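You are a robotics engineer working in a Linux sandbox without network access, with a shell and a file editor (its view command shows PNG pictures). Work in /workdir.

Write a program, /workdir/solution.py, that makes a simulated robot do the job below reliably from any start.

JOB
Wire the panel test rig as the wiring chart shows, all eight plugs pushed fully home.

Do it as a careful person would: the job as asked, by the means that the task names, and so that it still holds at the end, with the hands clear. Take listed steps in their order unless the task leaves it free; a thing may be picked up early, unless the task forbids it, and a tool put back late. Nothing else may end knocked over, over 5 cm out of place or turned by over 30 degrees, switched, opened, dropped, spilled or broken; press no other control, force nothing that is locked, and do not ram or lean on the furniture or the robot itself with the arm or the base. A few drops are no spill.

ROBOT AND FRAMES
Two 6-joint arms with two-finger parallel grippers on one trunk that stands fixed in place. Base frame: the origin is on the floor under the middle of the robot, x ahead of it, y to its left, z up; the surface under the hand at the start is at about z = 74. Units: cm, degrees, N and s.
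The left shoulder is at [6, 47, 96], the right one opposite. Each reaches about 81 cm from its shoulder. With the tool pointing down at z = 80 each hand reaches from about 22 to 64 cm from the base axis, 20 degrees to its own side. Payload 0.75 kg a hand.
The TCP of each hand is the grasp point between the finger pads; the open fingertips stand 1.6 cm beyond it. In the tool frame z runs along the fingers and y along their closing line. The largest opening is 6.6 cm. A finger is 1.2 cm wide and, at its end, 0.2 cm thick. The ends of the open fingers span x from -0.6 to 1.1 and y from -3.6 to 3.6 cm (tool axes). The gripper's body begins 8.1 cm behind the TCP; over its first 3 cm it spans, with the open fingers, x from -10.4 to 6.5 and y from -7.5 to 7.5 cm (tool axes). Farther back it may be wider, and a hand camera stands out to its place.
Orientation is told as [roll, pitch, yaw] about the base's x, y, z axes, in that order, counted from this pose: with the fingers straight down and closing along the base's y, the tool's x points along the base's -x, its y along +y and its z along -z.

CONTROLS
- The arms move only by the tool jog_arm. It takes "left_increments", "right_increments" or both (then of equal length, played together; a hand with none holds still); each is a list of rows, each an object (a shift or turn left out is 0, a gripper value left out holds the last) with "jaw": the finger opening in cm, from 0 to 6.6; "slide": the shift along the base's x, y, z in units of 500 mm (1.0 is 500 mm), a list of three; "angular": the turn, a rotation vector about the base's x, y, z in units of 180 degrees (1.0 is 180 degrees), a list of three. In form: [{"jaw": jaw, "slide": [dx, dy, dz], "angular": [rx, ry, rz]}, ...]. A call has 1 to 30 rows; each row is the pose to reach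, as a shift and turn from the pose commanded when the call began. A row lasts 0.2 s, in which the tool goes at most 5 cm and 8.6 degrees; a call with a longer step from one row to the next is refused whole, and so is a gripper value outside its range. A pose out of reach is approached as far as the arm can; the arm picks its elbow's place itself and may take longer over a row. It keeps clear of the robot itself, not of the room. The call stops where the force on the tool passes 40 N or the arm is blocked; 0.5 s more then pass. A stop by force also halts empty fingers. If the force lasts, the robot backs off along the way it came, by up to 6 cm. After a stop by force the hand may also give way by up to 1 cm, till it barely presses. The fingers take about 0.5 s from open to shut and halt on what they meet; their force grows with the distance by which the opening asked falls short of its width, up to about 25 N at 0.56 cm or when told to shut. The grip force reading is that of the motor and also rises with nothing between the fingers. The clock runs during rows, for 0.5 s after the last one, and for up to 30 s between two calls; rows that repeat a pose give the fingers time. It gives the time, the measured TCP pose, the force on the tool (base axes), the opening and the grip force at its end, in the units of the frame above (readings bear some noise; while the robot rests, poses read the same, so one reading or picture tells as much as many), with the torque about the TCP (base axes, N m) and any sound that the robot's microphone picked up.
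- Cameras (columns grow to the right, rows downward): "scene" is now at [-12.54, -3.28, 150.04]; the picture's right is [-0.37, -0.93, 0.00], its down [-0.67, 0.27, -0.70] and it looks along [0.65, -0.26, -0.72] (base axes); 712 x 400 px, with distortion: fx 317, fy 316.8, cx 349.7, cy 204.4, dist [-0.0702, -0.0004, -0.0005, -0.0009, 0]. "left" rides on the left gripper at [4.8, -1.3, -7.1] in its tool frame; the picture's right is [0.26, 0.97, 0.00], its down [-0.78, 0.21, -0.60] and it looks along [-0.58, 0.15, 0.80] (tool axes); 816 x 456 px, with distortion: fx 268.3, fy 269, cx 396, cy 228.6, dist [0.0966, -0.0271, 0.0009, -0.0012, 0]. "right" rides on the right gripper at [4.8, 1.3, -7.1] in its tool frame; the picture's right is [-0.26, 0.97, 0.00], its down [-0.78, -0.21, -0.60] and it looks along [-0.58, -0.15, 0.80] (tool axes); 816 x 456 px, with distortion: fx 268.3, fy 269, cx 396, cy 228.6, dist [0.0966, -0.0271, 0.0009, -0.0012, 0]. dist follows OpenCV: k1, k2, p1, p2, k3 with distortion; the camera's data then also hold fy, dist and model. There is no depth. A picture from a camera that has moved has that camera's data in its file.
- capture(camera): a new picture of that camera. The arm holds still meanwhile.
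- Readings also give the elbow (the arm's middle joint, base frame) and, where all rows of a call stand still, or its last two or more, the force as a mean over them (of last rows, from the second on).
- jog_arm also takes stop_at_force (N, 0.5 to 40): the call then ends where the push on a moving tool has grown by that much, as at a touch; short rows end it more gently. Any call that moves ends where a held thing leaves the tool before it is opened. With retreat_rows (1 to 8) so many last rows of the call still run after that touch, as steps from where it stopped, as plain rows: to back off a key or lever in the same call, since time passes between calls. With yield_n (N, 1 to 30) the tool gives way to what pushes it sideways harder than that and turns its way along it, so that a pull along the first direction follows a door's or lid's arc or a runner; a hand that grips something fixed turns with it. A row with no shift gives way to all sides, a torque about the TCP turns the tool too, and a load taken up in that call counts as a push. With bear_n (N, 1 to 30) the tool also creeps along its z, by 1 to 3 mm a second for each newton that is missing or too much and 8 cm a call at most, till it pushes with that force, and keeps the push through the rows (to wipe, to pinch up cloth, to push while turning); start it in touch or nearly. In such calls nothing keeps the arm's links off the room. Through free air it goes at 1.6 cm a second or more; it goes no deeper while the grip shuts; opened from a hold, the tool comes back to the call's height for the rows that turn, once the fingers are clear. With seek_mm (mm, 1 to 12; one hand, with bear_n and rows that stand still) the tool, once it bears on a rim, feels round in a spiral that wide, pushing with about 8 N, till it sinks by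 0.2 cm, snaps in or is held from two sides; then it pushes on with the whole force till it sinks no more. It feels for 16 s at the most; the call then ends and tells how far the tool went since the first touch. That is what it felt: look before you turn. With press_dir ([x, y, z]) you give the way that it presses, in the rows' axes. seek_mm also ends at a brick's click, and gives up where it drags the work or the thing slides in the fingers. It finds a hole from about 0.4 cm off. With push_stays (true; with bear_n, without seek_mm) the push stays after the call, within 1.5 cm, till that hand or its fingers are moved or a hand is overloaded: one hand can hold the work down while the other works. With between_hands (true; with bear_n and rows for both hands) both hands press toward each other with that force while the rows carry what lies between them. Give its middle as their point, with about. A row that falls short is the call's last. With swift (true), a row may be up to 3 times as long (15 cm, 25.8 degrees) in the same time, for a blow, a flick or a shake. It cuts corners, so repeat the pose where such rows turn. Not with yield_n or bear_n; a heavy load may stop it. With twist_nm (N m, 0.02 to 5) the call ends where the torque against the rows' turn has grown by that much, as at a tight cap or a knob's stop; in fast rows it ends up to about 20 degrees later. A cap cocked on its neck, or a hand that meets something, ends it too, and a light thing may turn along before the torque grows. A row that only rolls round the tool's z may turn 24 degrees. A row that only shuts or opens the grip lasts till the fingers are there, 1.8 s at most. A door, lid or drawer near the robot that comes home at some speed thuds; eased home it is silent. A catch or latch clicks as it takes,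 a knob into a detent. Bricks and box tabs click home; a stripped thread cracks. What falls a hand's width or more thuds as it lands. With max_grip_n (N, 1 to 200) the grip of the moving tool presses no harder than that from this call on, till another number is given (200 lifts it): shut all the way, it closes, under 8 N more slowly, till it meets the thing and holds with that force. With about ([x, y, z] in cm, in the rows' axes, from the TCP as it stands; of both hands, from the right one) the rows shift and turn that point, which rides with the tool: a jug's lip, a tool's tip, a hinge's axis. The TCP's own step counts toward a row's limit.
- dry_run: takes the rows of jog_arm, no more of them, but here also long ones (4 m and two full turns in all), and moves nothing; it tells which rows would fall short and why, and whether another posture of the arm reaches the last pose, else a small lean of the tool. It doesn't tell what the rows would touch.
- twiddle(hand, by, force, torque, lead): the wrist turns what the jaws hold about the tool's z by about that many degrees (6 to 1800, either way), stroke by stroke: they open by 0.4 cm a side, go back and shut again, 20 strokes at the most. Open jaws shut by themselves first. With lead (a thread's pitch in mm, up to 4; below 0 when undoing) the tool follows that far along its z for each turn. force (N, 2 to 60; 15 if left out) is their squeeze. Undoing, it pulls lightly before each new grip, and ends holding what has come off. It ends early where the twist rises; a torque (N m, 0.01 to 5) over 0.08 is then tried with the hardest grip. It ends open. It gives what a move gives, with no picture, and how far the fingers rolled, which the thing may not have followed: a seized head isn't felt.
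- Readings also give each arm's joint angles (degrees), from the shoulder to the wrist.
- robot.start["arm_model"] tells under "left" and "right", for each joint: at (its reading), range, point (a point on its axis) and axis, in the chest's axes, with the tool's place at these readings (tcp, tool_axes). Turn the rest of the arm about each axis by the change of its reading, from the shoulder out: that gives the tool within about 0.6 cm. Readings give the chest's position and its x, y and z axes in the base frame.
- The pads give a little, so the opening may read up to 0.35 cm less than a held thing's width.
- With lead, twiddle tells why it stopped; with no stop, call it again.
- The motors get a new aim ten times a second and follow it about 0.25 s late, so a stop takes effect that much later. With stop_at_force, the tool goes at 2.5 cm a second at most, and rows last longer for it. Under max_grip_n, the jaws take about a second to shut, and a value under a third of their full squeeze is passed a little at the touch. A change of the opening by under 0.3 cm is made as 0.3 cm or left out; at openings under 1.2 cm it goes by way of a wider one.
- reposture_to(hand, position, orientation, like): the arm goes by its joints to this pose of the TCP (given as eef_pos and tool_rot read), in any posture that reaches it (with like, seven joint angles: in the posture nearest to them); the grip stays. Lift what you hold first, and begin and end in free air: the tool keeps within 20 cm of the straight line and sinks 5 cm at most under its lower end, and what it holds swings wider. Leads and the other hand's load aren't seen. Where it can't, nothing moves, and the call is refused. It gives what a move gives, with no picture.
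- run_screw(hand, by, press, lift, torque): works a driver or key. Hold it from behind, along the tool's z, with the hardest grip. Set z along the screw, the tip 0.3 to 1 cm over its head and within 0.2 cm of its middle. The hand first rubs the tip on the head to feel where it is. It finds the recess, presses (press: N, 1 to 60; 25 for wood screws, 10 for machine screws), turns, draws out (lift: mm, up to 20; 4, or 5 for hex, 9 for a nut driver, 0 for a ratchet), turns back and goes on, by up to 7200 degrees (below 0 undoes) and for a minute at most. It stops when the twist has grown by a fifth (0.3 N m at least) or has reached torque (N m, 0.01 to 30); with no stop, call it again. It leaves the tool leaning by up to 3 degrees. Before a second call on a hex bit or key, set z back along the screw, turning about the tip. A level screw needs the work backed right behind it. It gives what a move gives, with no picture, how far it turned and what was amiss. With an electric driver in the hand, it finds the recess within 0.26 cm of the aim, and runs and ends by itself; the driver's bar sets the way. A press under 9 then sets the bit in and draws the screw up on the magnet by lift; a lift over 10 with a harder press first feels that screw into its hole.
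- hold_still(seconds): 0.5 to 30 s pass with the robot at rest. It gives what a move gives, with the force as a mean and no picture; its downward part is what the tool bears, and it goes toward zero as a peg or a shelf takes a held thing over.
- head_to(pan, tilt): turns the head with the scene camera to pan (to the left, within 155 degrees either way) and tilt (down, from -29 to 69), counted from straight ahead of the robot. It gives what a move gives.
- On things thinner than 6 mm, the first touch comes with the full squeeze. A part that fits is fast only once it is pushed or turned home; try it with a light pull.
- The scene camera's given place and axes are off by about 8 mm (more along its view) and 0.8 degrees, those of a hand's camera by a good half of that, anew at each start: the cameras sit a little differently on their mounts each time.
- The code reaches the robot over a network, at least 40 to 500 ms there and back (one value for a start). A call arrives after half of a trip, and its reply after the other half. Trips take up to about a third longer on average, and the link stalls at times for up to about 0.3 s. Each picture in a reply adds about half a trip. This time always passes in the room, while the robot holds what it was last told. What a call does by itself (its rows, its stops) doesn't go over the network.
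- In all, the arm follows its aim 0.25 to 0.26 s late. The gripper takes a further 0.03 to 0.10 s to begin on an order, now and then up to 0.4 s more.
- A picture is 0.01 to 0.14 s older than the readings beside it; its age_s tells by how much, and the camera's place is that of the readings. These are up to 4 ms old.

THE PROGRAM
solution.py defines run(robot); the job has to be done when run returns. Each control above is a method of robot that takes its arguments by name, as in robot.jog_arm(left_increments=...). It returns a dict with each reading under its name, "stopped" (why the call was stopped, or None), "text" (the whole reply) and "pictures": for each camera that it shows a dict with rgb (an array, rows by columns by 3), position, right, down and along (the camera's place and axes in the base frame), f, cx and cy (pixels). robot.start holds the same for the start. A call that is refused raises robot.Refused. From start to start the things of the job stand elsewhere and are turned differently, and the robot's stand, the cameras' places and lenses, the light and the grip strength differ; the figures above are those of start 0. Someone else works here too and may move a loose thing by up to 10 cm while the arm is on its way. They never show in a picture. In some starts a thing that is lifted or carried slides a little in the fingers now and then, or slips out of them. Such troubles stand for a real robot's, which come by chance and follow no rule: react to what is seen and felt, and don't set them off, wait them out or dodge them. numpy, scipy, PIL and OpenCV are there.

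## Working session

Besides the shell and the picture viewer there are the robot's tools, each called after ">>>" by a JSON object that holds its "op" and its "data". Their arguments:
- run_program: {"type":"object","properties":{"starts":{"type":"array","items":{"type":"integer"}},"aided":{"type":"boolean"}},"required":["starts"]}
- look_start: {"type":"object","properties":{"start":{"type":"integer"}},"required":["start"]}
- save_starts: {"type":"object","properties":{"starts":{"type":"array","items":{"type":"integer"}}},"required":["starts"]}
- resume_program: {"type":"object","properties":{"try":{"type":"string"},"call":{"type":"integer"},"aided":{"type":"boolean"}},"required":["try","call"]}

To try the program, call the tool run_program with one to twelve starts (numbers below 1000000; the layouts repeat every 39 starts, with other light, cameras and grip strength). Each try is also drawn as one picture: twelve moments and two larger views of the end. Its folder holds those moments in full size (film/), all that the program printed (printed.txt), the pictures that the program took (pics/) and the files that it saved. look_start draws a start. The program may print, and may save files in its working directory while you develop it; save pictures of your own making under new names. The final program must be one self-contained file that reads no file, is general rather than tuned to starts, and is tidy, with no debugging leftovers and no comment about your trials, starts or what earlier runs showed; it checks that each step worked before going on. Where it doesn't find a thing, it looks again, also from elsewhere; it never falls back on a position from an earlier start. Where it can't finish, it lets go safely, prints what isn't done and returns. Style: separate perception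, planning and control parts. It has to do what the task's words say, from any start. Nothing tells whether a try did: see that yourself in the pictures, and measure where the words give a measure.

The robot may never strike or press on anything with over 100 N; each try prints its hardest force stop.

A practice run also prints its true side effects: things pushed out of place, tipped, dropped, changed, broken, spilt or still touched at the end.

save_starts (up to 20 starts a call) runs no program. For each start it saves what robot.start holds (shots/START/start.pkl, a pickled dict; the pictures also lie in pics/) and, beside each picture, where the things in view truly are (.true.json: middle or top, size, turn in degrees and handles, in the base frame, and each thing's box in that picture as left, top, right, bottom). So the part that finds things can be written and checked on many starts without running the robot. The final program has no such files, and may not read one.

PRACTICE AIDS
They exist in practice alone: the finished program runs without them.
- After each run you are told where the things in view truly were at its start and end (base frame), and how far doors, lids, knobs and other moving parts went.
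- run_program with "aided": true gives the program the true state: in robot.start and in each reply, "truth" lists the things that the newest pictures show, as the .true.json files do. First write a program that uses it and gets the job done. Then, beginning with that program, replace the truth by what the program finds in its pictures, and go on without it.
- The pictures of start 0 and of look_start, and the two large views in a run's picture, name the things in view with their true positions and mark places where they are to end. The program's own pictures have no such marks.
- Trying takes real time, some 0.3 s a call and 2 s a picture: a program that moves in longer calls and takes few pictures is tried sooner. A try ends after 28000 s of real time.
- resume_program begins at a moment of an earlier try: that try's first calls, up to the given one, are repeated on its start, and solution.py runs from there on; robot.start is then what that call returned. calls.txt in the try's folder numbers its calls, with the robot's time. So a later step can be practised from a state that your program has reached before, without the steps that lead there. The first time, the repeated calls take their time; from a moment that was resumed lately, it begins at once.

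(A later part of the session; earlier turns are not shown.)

>>> {"op": "run_program", "data": {"starts": [37], "aided": true}}

```text
start 37: the program ran to its end; ended at 259 s after 107 calls; force stops 3, the hardest at 40 N; side effects: none; picture: runs/013_start37/film.png
truly, at the start (base frame, cm): blue signal lead middle [33.7, 19.5, 75.3]; blue plug middle [43.8, 24.0, 75.6], turned -90.0 degrees; blue plug middle [43.8, 15.0, 75.6], turned -90.0 degrees; red power lead middle [33.7, 1.5, 75.3]; red plug middle [43.9, 6.0, 75.6], turned -90.0 degrees; red plug middle [43.9, -3.0, 75.6], turned -90.0 degrees; white lamp lead middle [33.7, -16.5, 75.3]; white plug middle [43.8, -12.0, 75.6], turned -90.0 degrees; white plug middle [43.8, -21.0, 75.6], turned -90.0 degrees; yellow keypad lead middle [33.7, -34.5, 75.3]; yellow plug middle [44.1, -30.0, 75.6], turned -90.0 degrees; yellow plug middle [44.1, -39.0, 75.6], turned -90.0 degrees; panel test rig middle [42.8, -7.5, 78.3], turned -90.0 degrees; wiring chart middle [74.1, 1.4, 87.3], turned -79.0 degrees
truly, at the end (base frame, cm): blue signal lead middle [31.7, -7.9, 77.8]; blue plug middle [38.8, -17.8, 75.7], turned -148.0 degrees; blue plug middle [36.9, -0.4, 76.3], turned 90.0 degrees; red power lead middle [37.1, 2.7, 75.7]; red plug middle [43.9, 6.1, 75.6], turned -95.0 degrees; red plug middle [49.9, 1.5, 78.0], turned -88.0 degrees; white lamp lead middle [37.3, -16.9, 76.0]; white plug middle [50.4, -14.7, 78.2], turned -90.0 degrees; white plug middle [44.0, -21.1, 75.6], turned -86.0 degrees; yellow keypad lead middle [33.7, -34.5, 75.3]; yellow plug middle [44.1, -30.0, 75.6], turned -90.0 degrees; yellow plug middle [44.1, -39.0, 75.6], turned -90.0 degrees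; panel test rig middle [42.9, -7.5, 78.3], turned -90.0 degrees; wiring chart middle [74.1, 1.4, 87.3], turned -79.0 degrees
-13.7,9.6,-20,q0.9) w(-6.7,-13.7,4,q1.0) r(-6.4,13.6,-5,q1.0) y(-6.5,-31.5,-1,q1.0) y(-6.5,-22.5,-1,q1.0) b(-7.2,31.4,31,q1.0) b(-13.4,9.7,-20,q1.0) w(-6.4,-13.5,4,q0.9)
MOVE blue left lean 30 (-7.16 31.39 0.59 | -0.1 0.2 30.8) -> (-14.00 1.50 0.60 | 0.0 0.0 0.0) end None
   #81 pic25 l like 0.991 ink 2.6 [-0.29  0.1  -0.31  0.09  0.03  0.05] 
   hover (-7.20 31.24 0.60 | -0.2 0.1 29.7) q1.00 TRUE (-8.45 30.50 0.60|30 90) (-14.85 10.20 0.60|-19 88)
   #85 took gap 2.49 held [ 0.    0.07  0.   -0.03  0.   -0.07]
   #91 pic26 l like 0.862 ink 6.2 [0. 0. 0. 0. 0. 0.] NOT LOCATED
   #92 pic27 r like 0.857 ink 10.4 [0. 0. 0. 0. 0. 0.] NOT LOCATED
#92 t=226 pic27 survey r(-6.5,13.4,-5,q0.9) b(-14.0,1.5,-13,q1.0) b(-15.2,9.3,35,q1.0) w(-6.5,-13.6,4,q1.0) r(-6.4,13.6,-5,q1.0) y(-6.5,-31.5,-1,q1.0) y(-6.5,-22.5,-1,q1.0) b(-15.1,9.5,37,q0.8) b(-13.9,1.7,-14,q1.0) w(-6.4,-13.5,4,q1.0)
MOVE blue right lean 20 (-14.04 1.54 0.60 | 0.2 0.1 -13.5) -> (-11.50 -10.50 0.60 | 0.0 0.0 0.0) end None
   #94 pic28 r like 0.978 ink 10.5 [-0.03  0.03  0.01 -0.   -0.04 -0.06] 
   hover (-14.00 1.55 0.59 | 0.1 0.4 -14.2) q1.00 TRUE (-15.45 1.90 0.70|-14 88) (-16.35 8.60 0.60|36 89)
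   #98 took gap 2.49 held [ 0.    0.16  0.   -0.19  0.    0.04]
   #104 pic29 l like 0.859 ink 6.2 [0. 0. 0. 0. 0. 0.] NOT LOCATED
   #105 pic30 r like 0.887 ink 9.8 [ 0.01 -0.05 -0.07  0.01  0.    0.01] 
#105 t=252 pic30 survey r(-6.5,13.4,-4,q0.9) y(-6.5,-22.6,0,q1.0) b(-12.3,-11.6,-59,q1.0) b(-13.4,7.4,34,q0.6) w(-6.4,-13.6,4,q1.0) r(-6.4,13.4,-5,q1.0) y(-6.5,-31.6,-1,q1.0) y(-6.5,-22.6,-1,q1.0) b(-12.9,8.3,41,q0.6) b(-12.2,-11.5,-58,q1.0) w(-6.4,-13.5,4,q0.9)
MOVE blue right lean 20 (-13.38 7.37 0.60 | 0.0 0.0 34.3) -> (0.00 -1.80 3.20 | 0.0 0.0 0.0) end 0
   #107 pic31 r like 0.973 ink 9.9 [-0.18  0.01  0.02  0.02 -0.05 -0.04] 
   hover None TRUE (-13.05 -10.30 0.70|-58 87) (-14.95 7.10 1.30|180 90)
Traceback (most recent call last):
  File "solution.py", line 1200, in run
    try: _run(R)
         ~~~~^^^
  File "solution.py", line 1148, in run
    Job(robot).wire()
    ~~~~~~~~~~~~~~~^^
  File "solution.py", line 1144, in wire
    self.step(colour, ends)
    ~~~~~~~~~^^^^^^^^^^^^^^
  File "solution.py", line 1136, in step
    held = self.take(hand, move)
  File "solution.py", line 1179, in g
    o=f(*a,**k)
  File "solution.py", line 1063, in take
    raise Setback(f"the {move.colour} plug is not where it was")
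<run_path>.Setback: the blue plug is not where it was
calls 107 pics 31 cpu 22 time None
```

```bash
cd /workdir; head -62 runs/013_start37/printed.txt | cut -c1-330; grep -v "^ *$" runs/013_start37/calls.txt | head -5
```

```text
   #5 pic2 r like 0.976 ink 10.1 [ 2.43  0.62 -0.03 -2.57 -4.26 -0.18] 
   #5 pic2 r like 0.974 ink 13.1 [ 0.26 -0.25  0.05 -0.21  0.05  0.02] 
   #10 pic4 l like 0.960 ink 7.9 [-2.53  0.76  3.83  0.42  0.09  0.09] 
   #10 pic4 l like 0.966 ink 5.8 [-0.03 -0.17  0.01  0.06 -0.01 -0.07] 
rig (52.47 -7.39 75.26 | 0.0 0.1 0.0) true (51.75 -7.50 75.00 | 0.0 0.0 0.0)
   #12 pic5 l like 0.876 ink 6.2 [0. 0. 0. 0. 0. 0.] NOT LOCATED
   #13 pic6 r like 0.901 ink 11.8 [ 0.4   0.17  0.54 -0.15 -0.04  0.06] 
#13 t=25 pic6 survey r(-6.3,4.4,-1,q1.0) r(-6.3,13.4,-1,q0.9) b(-6.3,31.5,1,q0.9) b(-6.3,22.5,-0,q0.9) w(-6.2,-4.5,0,q0.9) w(-6.2,-13.5,-0,q1.0) r(-6.5,13.5,-0,q1.0) r(-6.5,4.6,1,q0.9) y(-6.5,-31.5,-1,q1.0) y(-6.5,-22.6,-1,q1.0) b(-6.5,22.5,-1,q1.0) b(-6.5,31.5,-0,q1.0) w(-6.5,-4.5,1,q0.9) w(-6.5,-13.5,-0,q0.9)
   #14 pic7 l like 0.875 ink 6.2 [0. 0. 0. 0. 0. 0.] NOT LOCATED
   #15 pic8 r like 0.901 ink 11.8 [ 0.04 -0.04  0.05 -0.01  0.01 -0.01] 
#15 t=25 pic8 survey r(-6.5,4.4,-1,q1.0) r(-6.5,13.4,-1,q0.8) b(-6.4,31.5,0,q0.9) b(-6.4,22.5,0,q0.9) w(-6.5,-4.5,-0,q1.0) w(-6.5,-13.5,-0,q1.0) r(-6.5,13.5,-0,q1.0) r(-6.5,4.6,1,q0.9) y(-6.5,-31.5,-1,q1.0) y(-6.5,-22.6,-1,q1.0) b(-6.5,22.5,-1,q0.9) b(-6.5,31.5,-1,q1.0) w(-6.5,-13.5,-0,q1.0) w(-6.5,-4.5,1,q0.9)
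MOVE red right lean 20 (-6.51 4.44 0.65 | -0.1 0.0 -1.2) -> (0.00 9.00 3.20 | 30.0 0.0 0.0) end 1
   #17 pic9 r like 0.989 ink 7.4 [ 0.04 -0.09 -0.17  0.05 -0.08  0.02] 
   hover (-6.48 4.50 0.65 | -0.4 0.1 -0.2) q1.00 TRUE (-7.85 13.50 0.60|0 90) (-7.85 4.50 0.60|0 90)
   #21 took gap 1.2 held [ 0.   -0.17  0.   -0.07  0.   -0.07]
   #24 pic10 r like 0.988 ink 6.6 [-0.06  0.18  0.13  0.04 -0.09  0.12] 
   held change [-0.04  0.01  0.01 -0.06 -0.   -0.05] plug (-2.46 8.70 2.45 | 29.7 0.3 -0.2) TRUE (-7.85 13.50 0.60|-1 90) (-3.85 8.70 2.40|-1 90)
   before press (-1.38 9.05 3.15 | 30.0 0.1 0.2)
   #27 ['the right tool went since the first touch: [0.83, 0.12, -0.08]', 'stopped in row 3 (right hand): the force on the tool passed its limit at 40 N (the readings are from after the stop); the commanded pose is now the measured one']
   #27 press (20,) False (-0.26 9.33 2.78 | 27.1 5.8 5.2) [2.  0.3 5.2] 1.23
   before press (-0.26 9.33 2.78 | 27.1 5.8 5.2)
   #28 ['the right tool went since the first touch: [0.02, -0.06, 0.08]', 'stopped in row 3 (right hand): the force on the tool passed its limit at 40 N (the readings are from after the stop); the commanded pose is now the measured one']
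   #28 press (26,) False (-0.30 9.28 2.74 | 24.8 8.8 6.8) [1.  1.  5.3] 1.2
   #31 pic11 r like 0.983 ink 8.0 [-0.05 -0.04 -0.17 -0.02  0.04 -0.04] 
   inspect (np.float64(0.5373453787477587), np.float64(1.0)) TRUE (-7.85 13.60 0.60|-5 90) (-1.85 9.00 3.10|2 94)
   #33 pic12 l like 0.875 ink 6.2 [0. 0. 0. 0. 0. 0.] NOT LOCATED
   #34 pic13 r like 0.881 ink 12.1 [ 0.04 -0.03  0.15  0.01  0.02  0.  ] 
#34 t=86 pic13 survey r(-6.4,13.3,-5,q0.9) b(-6.4,31.4,0,q1.0) b(-6.5,22.4,-1,q0.9) w(-6.5,-4.8,-1,q1.0) w(-6.5,-13.8,-0,q1.0) r(-6.4,13.5,-4,q1.0) y(-6.5,-31.6,-1,q1.0) y(-6.5,-22.6,-1,q1.0) b(-6.4,22.5,-0,q0.9) b(-6.5,31.5,-1,q1.0) w(-6.5,-4.5,1,q0.9) w(-6.5,-13.5,-0,q0.9)
MOVE white right lean 20 (-6.49 -4.76 0.60 | 0.0 0.1 -0.6) -> (0.00 -7.20 3.20 | 0.0 0.0 0.0) end 0
   #36 pic14 r like 0.991 ink 5.8 [ 0.01  0.04 -0.03  0.04 -0.05  0.01] 
   hover (-6.54 -4.50 0.60 | 0.0 0.1 -0.1) q0.94 TRUE (-7.95 -4.50 0.60|0 90) (-7.95 -13.50 0.60|0 90)
   #40 took gap 1.5 held [ 0.    0.19  0.   -0.07  0.   -0.1 ]
   #43 pic15 r like 0.989 ink 5.6 [ 0.04 -0.02  0.02 -0.02  0.02  0.01] 
   held change [ 0.02  1.02 -0.01  0.05  0.    0.  ] plug (-2.58 -7.35 2.67 | -0.3 1.5 0.1) TRUE (-3.95 -7.40 2.70|0 90) (-7.85 -13.60 0.60|2 90)
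   before press (-1.23 -7.16 3.15 | -0.1 -0.0 -0.1)
   #46 ['the right tool went since the first touch: [0.53, -0.12, -0.08]']
   #46 press (20,) False (-0.42 -7.06 2.90 | -1.5 3.3 1.4) [-19.2  -8.7  -4.4] 1.5
   before press (-0.42 -7.06 2.90 | -1.5 3.3 1.4)
   #47 ['the right tool went since the first touch: [0.57, 0.03, 0.23]', 'heard: snap', 'stopped in row 3 (right hand): the force on the tool passed its limit at 40 N (the readings are from after the stop); the commanded pose is now the measured one']
   #47 press (26,) True (0.12 -7.11 3.13 | -1.9 4.6 2.0) [-1.9 -1.9  1. ] 1.53
   #50 pic16 r like 0.988 ink 14.4 [-0.01 -0.02  0.02 -0.07 -0.02  0.03] 
   inspect (np.float64(-0.015876006765092265), np.float64(0.8198198198198198)) TRUE (-1.45 -7.20 3.20|0 89) (-7.85 -13.60 0.60|4 90)
   #52 pic17 l like 0.874 ink 6.2 [0. 0. 0. 0. 0. 0.] NOT LOCATED
   #53 pic18 r like 0.881 ink 10.0 [ 0.01 -0.1  -0.    0.02 -0.    0.01] 
#53 t=144 pic18 survey r(-6.5,13.3,-5,q0.7) b(-6.5,31.4,0,q0.9) b(-6.5,22.3,-1,q0.9) w(-6.5,-13.8,4,q1.0) r(-6.5,13.4,-4,q1.0) y(-6.5,-31.6,-1,q1.0) y(-6.5,-22.6,-1,q1.0) b(-6.5,22.4,-1,q0.9) b(-6.5,31.4,-0,q1.0) w(-6.4,-13.5,4,q0.9)
MOVE blue left lean 20 (-6.51 22.42 0.60 | -0.2 0.1 -0.8) -> (-14.00 10.50 0.60 | 0.0 0.0 0.0) end None
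   #55 pic19 l like 0.991 ink 5.8 [-0.05  0.22 -0.02  0.02 -0.04  0.01] 
   hover (-6.52 22.48 0.60 | -0.1 0.1 0.2) q1.00 TRUE (-7.95 31.50 0.60|0 90) (-8.05 22.50 0.60|0 90)
   #59 took gap 2.49 held [ 0.   -0.08  0.   -0.15  0.   -0.01]
   #65 pic20 l like 0.871 ink 6.2 [0. 0. 0. 0. 0. 0.] NOT LOCATED
   #66 pic21 r like 0.871 ink 10.3 [0. 0. 0. 0. 0. 0.] NOT LOCATED
#66 t=171 pic21 survey r(-6.6,13.2,-5,q0.9) b(-7.1,31.1,27,q0.9) b(-14.4,9.3,-25,q0.9) w(-6.6,-13.8,4,q1.0) r(-6.4,13.6,-5,q1.0) y(-6.5,-31.5,-1,q1.0) y(-6.5,-22.5,-1,q1.0) b(-7.0,31.6,29,q1.0) b(-14.2,9.6,-25,q1.0) w(-6.4,-13.5,4,q0.9)
MOVE blue left lean 20 (-14.18 9.61 0.60 | -0.2 0.1 -24.9) -> (-14.00 10.50 0.60 | 0.0 0.0 0.0) end None
   #68 pic22 l like 0.963 ink 10.5 [ 0.1   0.06  0.07 -0.04  0.03  0.  ] 
   hover (-14.25 9.52 0.59 | -0.0 0.4 -24.4) q1.00 TRUE (-8.35 30.70 0.60|29 90) (-15.55 10.10 0.60|-24 88)
   #72 took gap 2.49 held [ 0.    0.81  0.   -0.3   0.   -0.13]
   #78 pic23 l like 0.869 ink 6.2 [0. 0. 0. 0. 0. 0.] NOT LOCATED
   #79 pic24 r like 0.868 ink 10.3 [0. 0. 0. 0. 0. 0.] NOT LOCATED
#79 t=197 pic24 survey r(-6.7,13.3,-5,q1.0) b(-7.3,31.1,29,q0.9) b(-13.7,9.6,-20,q0.9) w(-6.7,-13.7,4,q1.0) r(-6.4,13.6,-5,q1.0) y(-6.5,-31.5,-1,q1.0) y(-6.5,-22.5,-1,q1.0) b(-7.2,31.4,31,q1.0) b(-13.4,9.7,-20,q1.0) w(-6.4,-13.5,4,q0.9)
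MOVE blue left lean 30 (-7.16 31.39 0.59 | -0.1 0.2 30.8) -> (-14.00 1.50 0.60 | 0.0 0.0 0.0) end None
   #81 pic25 l like 0.991 ink 2.6 [-0.29  0.1  -0.31  0.09  0.03  0.05] 
   hover (-7.20 31.24 0.60 | -0.2 0.1 29.7) q1.00 TRUE (-8.45 30.50 0.60|30 90) (-14.85 10.20 0.60|-19 88)
1 2.1 s jog_arm
2 4.4 s jog_arm
3 4.7 s capture
4 7.6 s jog_arm
5 7.9 s capture
```

```bash
cd /workdir && python3 dev/rv.py 013 2 0.9 18 21 24 27 30 31
```

```text
(no output)
```

View /workdir/view/a.png

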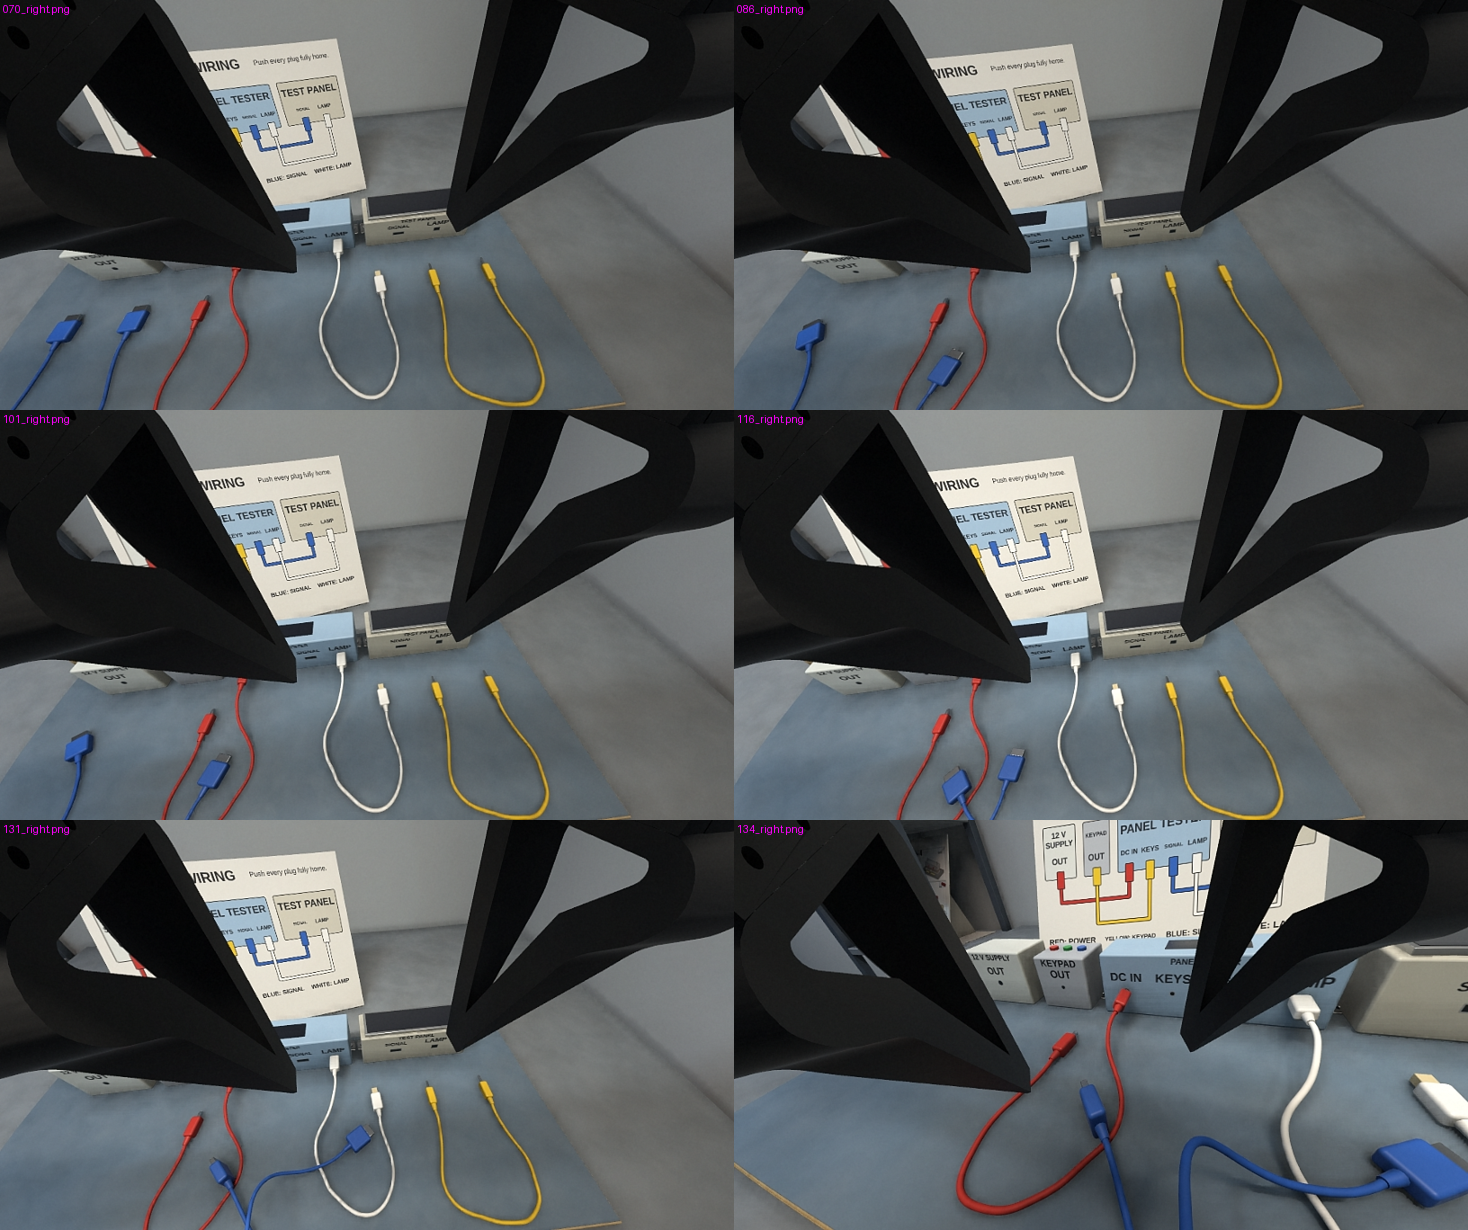

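```bash
cd /workdir; ls; ls dev dev/src runs; wc -l dev/src/*; cat dev/build.sh; cat dev/src/10_head.py dev/src/20_model.py
```

```text
dev
pics
runs
shots
solution.py
start0
view
dev:
D37.pkl
base.py
blob.py
build.sh
dbg.py
e1.py
e2.py
e3.py
e4.py
fing.py
font.pkl
layouts.pkl
lib.py
loc.py
m0.pkl
m1.pkl
mkfont.py
mkfont2.py
mktpl.py
mont.py
mosaic.py
mosaic2.py
mountcal.py
plot.py
plug.py
poses.pkl
rec.py
rv.py
sfm.py
shotposes.pkl
src
sum.py
t1.py
t10.py
t11.py
t12.py
t13.py
t14.py
t15.py
t16.py
t2.py
t3.py
t4.py
t5.py
t6.py
t7.py
t8.py
t9.py
tpl.py
x0.py
x1.py
x2.py
x3.py

dev/src:
10_head.py
20_model.py
30_view.py
32_plugs.py
34_board.py
40_arm.py
45_plan.py
50_hand.py
55_job.py

runs:
002_start1
004_start0
005_start0
006_start0
007_start37
008_start0
009_start37
010_start11
010_start3
010_start37
011_start2
012_start37
013_start37
   89 dev/src/10_head.py
  135 dev/src/20_model.py
  230 dev/src/30_view.py
   70 dev/src/32_plugs.py
  102 dev/src/34_board.py
  118 dev/src/40_arm.py
  123 dev/src/45_plan.py
  129 dev/src/50_hand.py
  152 dev/src/55_job.py
 1148 total
#!/bin/bash
# build.sh [extra files]: library parts + extras -> solution.py ; library alone -> dev/lib.py
cd /workdir
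cat dev/src/[1-5]*.py > dev/lib.py
cat dev/lib.py "$@" > solution.py
python3 -c "import ast;ast.parse(open('solution.py').read())"
"""Wires the panel test rig: four leads, eight plugs, each pushed home.

Lengths are in cm.  All work is planned in the rig's frame: the origin is on the board, in
the plane of the four box fronts and in the middle of the rig; x points into the boxes, y to
the left, z up.  A plug's frame has its origin at the front of the body, x along the tip.
"""
import itertools
from collections import namedtuple

import cv2
import numpy as np
from scipy.spatial.transform import Rotation


# ======================================================================================
# Geometry
# ======================================================================================

def turn(vector):
    """The rotation matrix of a rotation vector in radians."""
    return cv2.Rodrigues(np.asarray(vector, float))[0]


def frame(rotation=np.eye(3), place=(0, 0, 0)):
    pose = np.eye(4)
    pose[:3, :3], pose[:3, 3] = rotation, place
    return pose


def posed(place=(0, 0, 0), roll=0.0, pitch=0.0, yaw=0.0):
    """A pose from a place and turns about the fixed x, y and z axes, in degrees."""
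    return frame(Rotation.from_euler("xyz", [roll, pitch, yaw], degrees=True).as_matrix(), place)


def inverse(pose):
    return frame(pose[:3, :3].T, -pose[:3, :3].T @ pose[:3, 3])


def carried(pose, points):
    return np.asarray(points) @ pose[:3, :3].T + pose[:3, 3]


def shifted(pose, shift):
    return frame(pose[:3, :3], pose[:3, 3] + shift)


def nudged(pose, step):
    """The pose turned about its own origin by step[:3] and shifted by step[3:]."""
    return frame(turn(step[:3]) @ pose[:3, :3], pose[:3, 3] + step[3:])


def offset(pose, origin):
    """The step that nudges origin onto pose."""
    spin = Rotation.from_matrix(pose[:3, :3] @ origin[:3, :3].T).as_rotvec()
    return np.r_[spin, pose[:3, 3] - origin[:3, 3]]


def apart(pose, other):
    return np.linalg.norm(pose[:3, 3] - other[:3, 3])


def hinge(axis, point, angle):
    rotation = turn(axis * angle)
    return frame(rotation, point - rotation @ point)


def heading(pose):
    """Where the pose's x axis points, in degrees about z."""
    return np.degrees(np.arctan2(pose[1, 0], pose[0, 0]))


def spread(degrees, lengths):
    """The covariance of a pose step from its standard deviations."""
    return np.diag(np.r_[np.radians(degrees) * np.ones(3), np.asarray(lengths) * np.ones(3)] ** 2)


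def disc(size):
    return cv2.getStructuringElement(cv2.MORPH_ELLIPSE, (int(size) | 1,) * 2)


def blurred(image, sigma):
    return cv2.GaussianBlur(image, (0, 0), sigma)


def sampled(image, pixels, border=0.0):
    """The image's values at an array of pixel places (rows by columns by 2)."""
    return cv2.remap(image, pixels.astype(np.float32), None, cv2.INTER_LINEAR, borderValue=border)


# ======================================================================================
# The equipment
# ======================================================================================

# Body width and height; the tip's length, width and height; whether the tip is round; the mix of
# red, green and blue in which the plug stands out most; whether the tip stands out in it as well.
Kind = namedtuple("Kind", "width height tip round mix pale")
KINDS = {
    "red": Kind(1.3, 1.3, (1.0, 0.55, 0.55), True, (1.0, -0.6, -0.4), False),
    "yellow": Kind(1.2, 1.2, (1.4, 0.35, 0.35), True, (0.5, 0.5, -1.0), False),
    "blue": Kind(2.6, 1.2, (0.9, 1.7, 0.48), False, (-0.3, -0.7, 1.0), False),
    "white": Kind(1.6, 1.2, (0.9, 0.9, 0.75), False, (1.3, 0.0, -0.95), True),
}
BODY_LENGTH, BODY_ROUNDING = 2.8, 0.3
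SLEEVE_LENGTH, SLEEVE_RADII = 1.0, (0.37, 0.255)
MIDDLE = posed((-BODY_LENGTH / 2, 0, 0))

# The wiring chart: the two sockets that each lead joins, with their y, the left one first.
CHART = {
    "red": (("supply OUT", 27.5), ("tester DC IN", 9.0)),
    "yellow": (("keypad OUT", 17.5), ("tester KEYS", 3.8)),
    "blue": (("tester SIGNAL", -1.8), ("panel SIGNAL", -18.0)),
    "white": (("tester LAMP", -7.2), ("panel LAMP", -25.0)),
}
SOCKET_HEIGHT = 3.2
SOCKET_SIZES = {"red": (0.66, 0.66), "yellow": (0.44, 0.44), "blue": (1.9, 0.6), "white": (1.04, 0.84)}
BOX_HEIGHT = 7.6

# The print on the box fronts: text, y of its middle, z of its foot, height of its letters.
LABELS = (
    ("12 V SUPPLY", 27.5, 6.41, 0.69), ("OUT", 27.5, 4.45, 0.943),
    ("KEYPAD", 17.5, 5.89, 0.816), ("OUT", 17.5, 4.44, 0.943),
    ("PANEL TESTER", 1.0, 6.47, 0.572), ("DC IN", 8.98, 4.45, 0.943), ("KEYS", 3.8, 4.45, 0.943),
    ("SIGNAL", -1.8, 4.565, 0.708), ("LAMP", -7.2, 4.445, 0.943),
    ("TEST PANEL", -21.49, 5.955, 0.698), ("SIGNAL", -18.0, 4.555, 0.708), ("LAMP", -25.0, 4.435, 0.943),
)

# Its bold sans-serif letters, 50 units high: the advance, then the outlines.
FONT = {
    " ": (20.2,),
    "1": (40.4, "17,50 5,42 5,35 17,42 17,8 5,8 5,1 37,1 37,8 26,8 26,50"),
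    "2": (40.4, "10,49 5,44 4,38 12,37 16,43 23,43 27,37 23,30 6,14 3,7 3,1 37,1 37,8 14,8 17,14 33,28 36,38 "
                "33,47 25,51 16,51"),
    "A": (52.5, "19,50 1,1 11,1 15,14 35,14 39,1 49,1 31,50", "25,43 32,21 18,21"),
    "C": (52.5, "21,51 11,48 5,40 2,28 3,15 8,7 15,2 26,0 34,1 42,5 49,14 41,17 34,9 27,8 20,9 15,14 12,21 12,33 "
                "17,40 24,43 33,43 40,35 48,38 44,45 38,49 31,51"),
    "D": (52.5, "4,50 4,1 29,1 40,6 45,13 48,21 48,32 44,41 39,46 30,50",
          "14,43 25,43 34,38 38,27 35,14 27,8 14,8"),
    "E": (48.5, "4,50 4,1 45,1 45,9 14,9 14,22 41,22 41,30 14,30 14,43 43,43 43,50"),
    "G": (56.5, "15,49 7,44 2,33 2,20 6,9 14,3 24,0 37,1 51,7 51,27 29,27 29,19 42,19 42,12 27,7 17,11 12,26 "
                "17,40 28,44 35,42 41,36 50,39 43,47 35,51 25,51"),
    "I": (20.2, "4,50 4,1 14,1 14,50"),
    "K": (52.5, "49,50 37,50 14,28 14,50 4,50 4,1 14,1 14,19 20,24 39,1 51,1 27,30"),
    "L": (44.4, "4,50 4,1 41,1 41,9 14,9 14,50"),
    "M": (60.5, "4,50 4,1 13,1 13,40 25,1 33,1 45,40 45,1 54,1 54,50 41,50 29,13 18,50"),
    "N": (52.5, "4,50 4,1 13,1 13,39 34,1 47,1 47,50 38,50 38,12 16,50"),
    "O": (56.5, "17,50 8,45 4,36 2,25 4,14 10,5 19,1 30,0 39,2 46,7 51,16 53,27 50,38 44,46 37,50 27,51",
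          "23,43 33,43 41,36 42,21 36,9 22,8 14,16 12,30 16,39"),
    "P": (48.5, "4,50 4,1 14,1 14,18 33,19 41,24 45,34 42,45 31,50", "14,43 29,43 35,38 34,30 29,26 14,26"),
    "R": (52.5, "3,50 3,1 13,1 13,21 26,20 38,1 49,1 36,22 44,28 47,36 43,46 34,50",
          "13,43 31,43 36,39 36,33 32,28 13,28"),
    "S": (48.5, "14,50 8,48 4,43 4,32 11,25 31,20 35,15 32,9 25,8 16,9 11,15 1,13 7,4 14,1 26,0 35,2 42,7 45,16 "
                "42,23 36,28 16,32 13,38 19,44 28,43 33,38 43,39 38,48 30,51"),
    "T": (44.4, "0,50 0,43 16,43 16,1 26,1 26,43 42,43 42,50"),
    "U": (52.5, "47,50 37,50 37,16 33,9 26,8 18,9 14,15 14,50 4,50 4,14 10,4 18,1 29,0 37,2 44,7 47,16"),
    "V": (48.5, "0,50 18,1 29,1 47,50 36,50 23,9 10,50"),
    "Y": (48.5, "45,50 34,50 23,29 11,50 0,50 18,21 18,1 28,1 28,21"),
}
KERNING = {"PA": -5.4, "LY": -6.7, "L ": -1.3}

# One finger in the tool frame, with y counted outward from half the opening: the corners of
# its wedge (the first three are its tip), and the round knuckle above it.
WEDGE = np.array([[-0.2, 0, 1.56], [0.776, 0, 1.585], [0.754, 0.166, 1.662],
                  [-2.576, 0.67, -5.04], [2.631, 0.574, -4.498], [1.86, 2.527, -3.686]])
KNUCKLE = np.array([[1.66 + 1.03 * np.cos(a), y, -4.94 + 1.03 * np.sin(a)]
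                    for a in np.linspace(0, 2 * np.pi, 12, endpoint=False) for y in (2.1, 2.7)]
                   + [[x, y, -7.0] for x in (-2.6, 2.0) for y in (0.8, 2.7)])
FINGERTIP = np.array([0.29, 0.0, 1.6])
FINGERS_DOWN = frame(np.diag([-1.0, 1.0, -1.0]))
WIDE_OPEN = 6.6
SIDES = {"left": 1, "right": -1}
WRIST = 20.0                        # behind the TCP
PLATE_FRONT, PLATE_TOP = 21.0, 83.3  # the plate that the arms stand on, in the base frame


def nominal_mount(side):
    """The hand camera in the tool frame, as drawn."""
    sign = SIDES[side]
    along = np.array([-0.577, 0.153 * sign, 0.802])
    right = np.array([0.256 * sign, 0.967, 0.0])
    left_vectors, _, right_vectors = np.linalg.svd(np.stack([right, np.cross(along, right), along], 1))
    return frame(left_vectors @ right_vectors, [4.8, -1.3 * sign, -7.1])


def both_fingers(points, gap):
    return [(points + [0, gap / 2, 0]) * [1, sign, 1] for sign in (1, -1)]


HAND = np.concatenate(both_fingers(np.r_[WEDGE, (WEDGE[:3] + WEDGE[3:]) / 2, KNUCKLE], 3.0)
                      + [list(itertools.product((-10.4, 6.5), (-7.5, 7.5), (-8.1, -11.1)))])


def plug_parts(colour):
    """Point clouds whose convex hulls are a plug's body, cable sleeve and tip."""
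    kind = KINDS[colour]
    count = np.arange(400) + 0.5
    rise, spin = 1 - count / 200, count * 2.39996
    ball = np.c_[np.sqrt(1 - rise ** 2) * np.cos(spin), np.sqrt(1 - rise ** 2) * np.sin(spin), rise]
    core = np.array([BODY_LENGTH, kind.width, kind.height]) / 2 - BODY_ROUNDING - 0.01
    body = np.sign(ball) * core + ball * BODY_ROUNDING - [BODY_LENGTH / 2, 0, 0]
    angles = np.linspace(0, 2 * np.pi, 32, endpoint=False)
    ring = np.c_[0 * angles, np.cos(angles), np.sin(angles)]
    sleeve = np.r_[ring * SLEEVE_RADII[0] - [BODY_LENGTH, 0, 0],
                   ring * SLEEVE_RADII[1] - [BODY_LENGTH + SLEEVE_LENGTH, 0, 0]]
    tip = np.array(list(itertools.product((0, 1), (-0.5, 0.5), (-0.5, 0.5)))) * kind.tip
    return body, sleeve, tip


PARTS = {colour: plug_parts(colour) for colour in KINDS}


def solids_of(plugs):
    return [carried(pose, part) for colour, pose in plugs for part in PARTS[colour]]


def lying(colour, x, y, yaw=0.0):
    """The pose of a plug that lies flat on the board."""
    return posed((x, y, KINDS[colour].height / 2), yaw=yaw)


def seated(y):
    """The pose of a plug that is home in the socket at y."""
    return posed((0, y, SOCKET_HEIGHT))
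```

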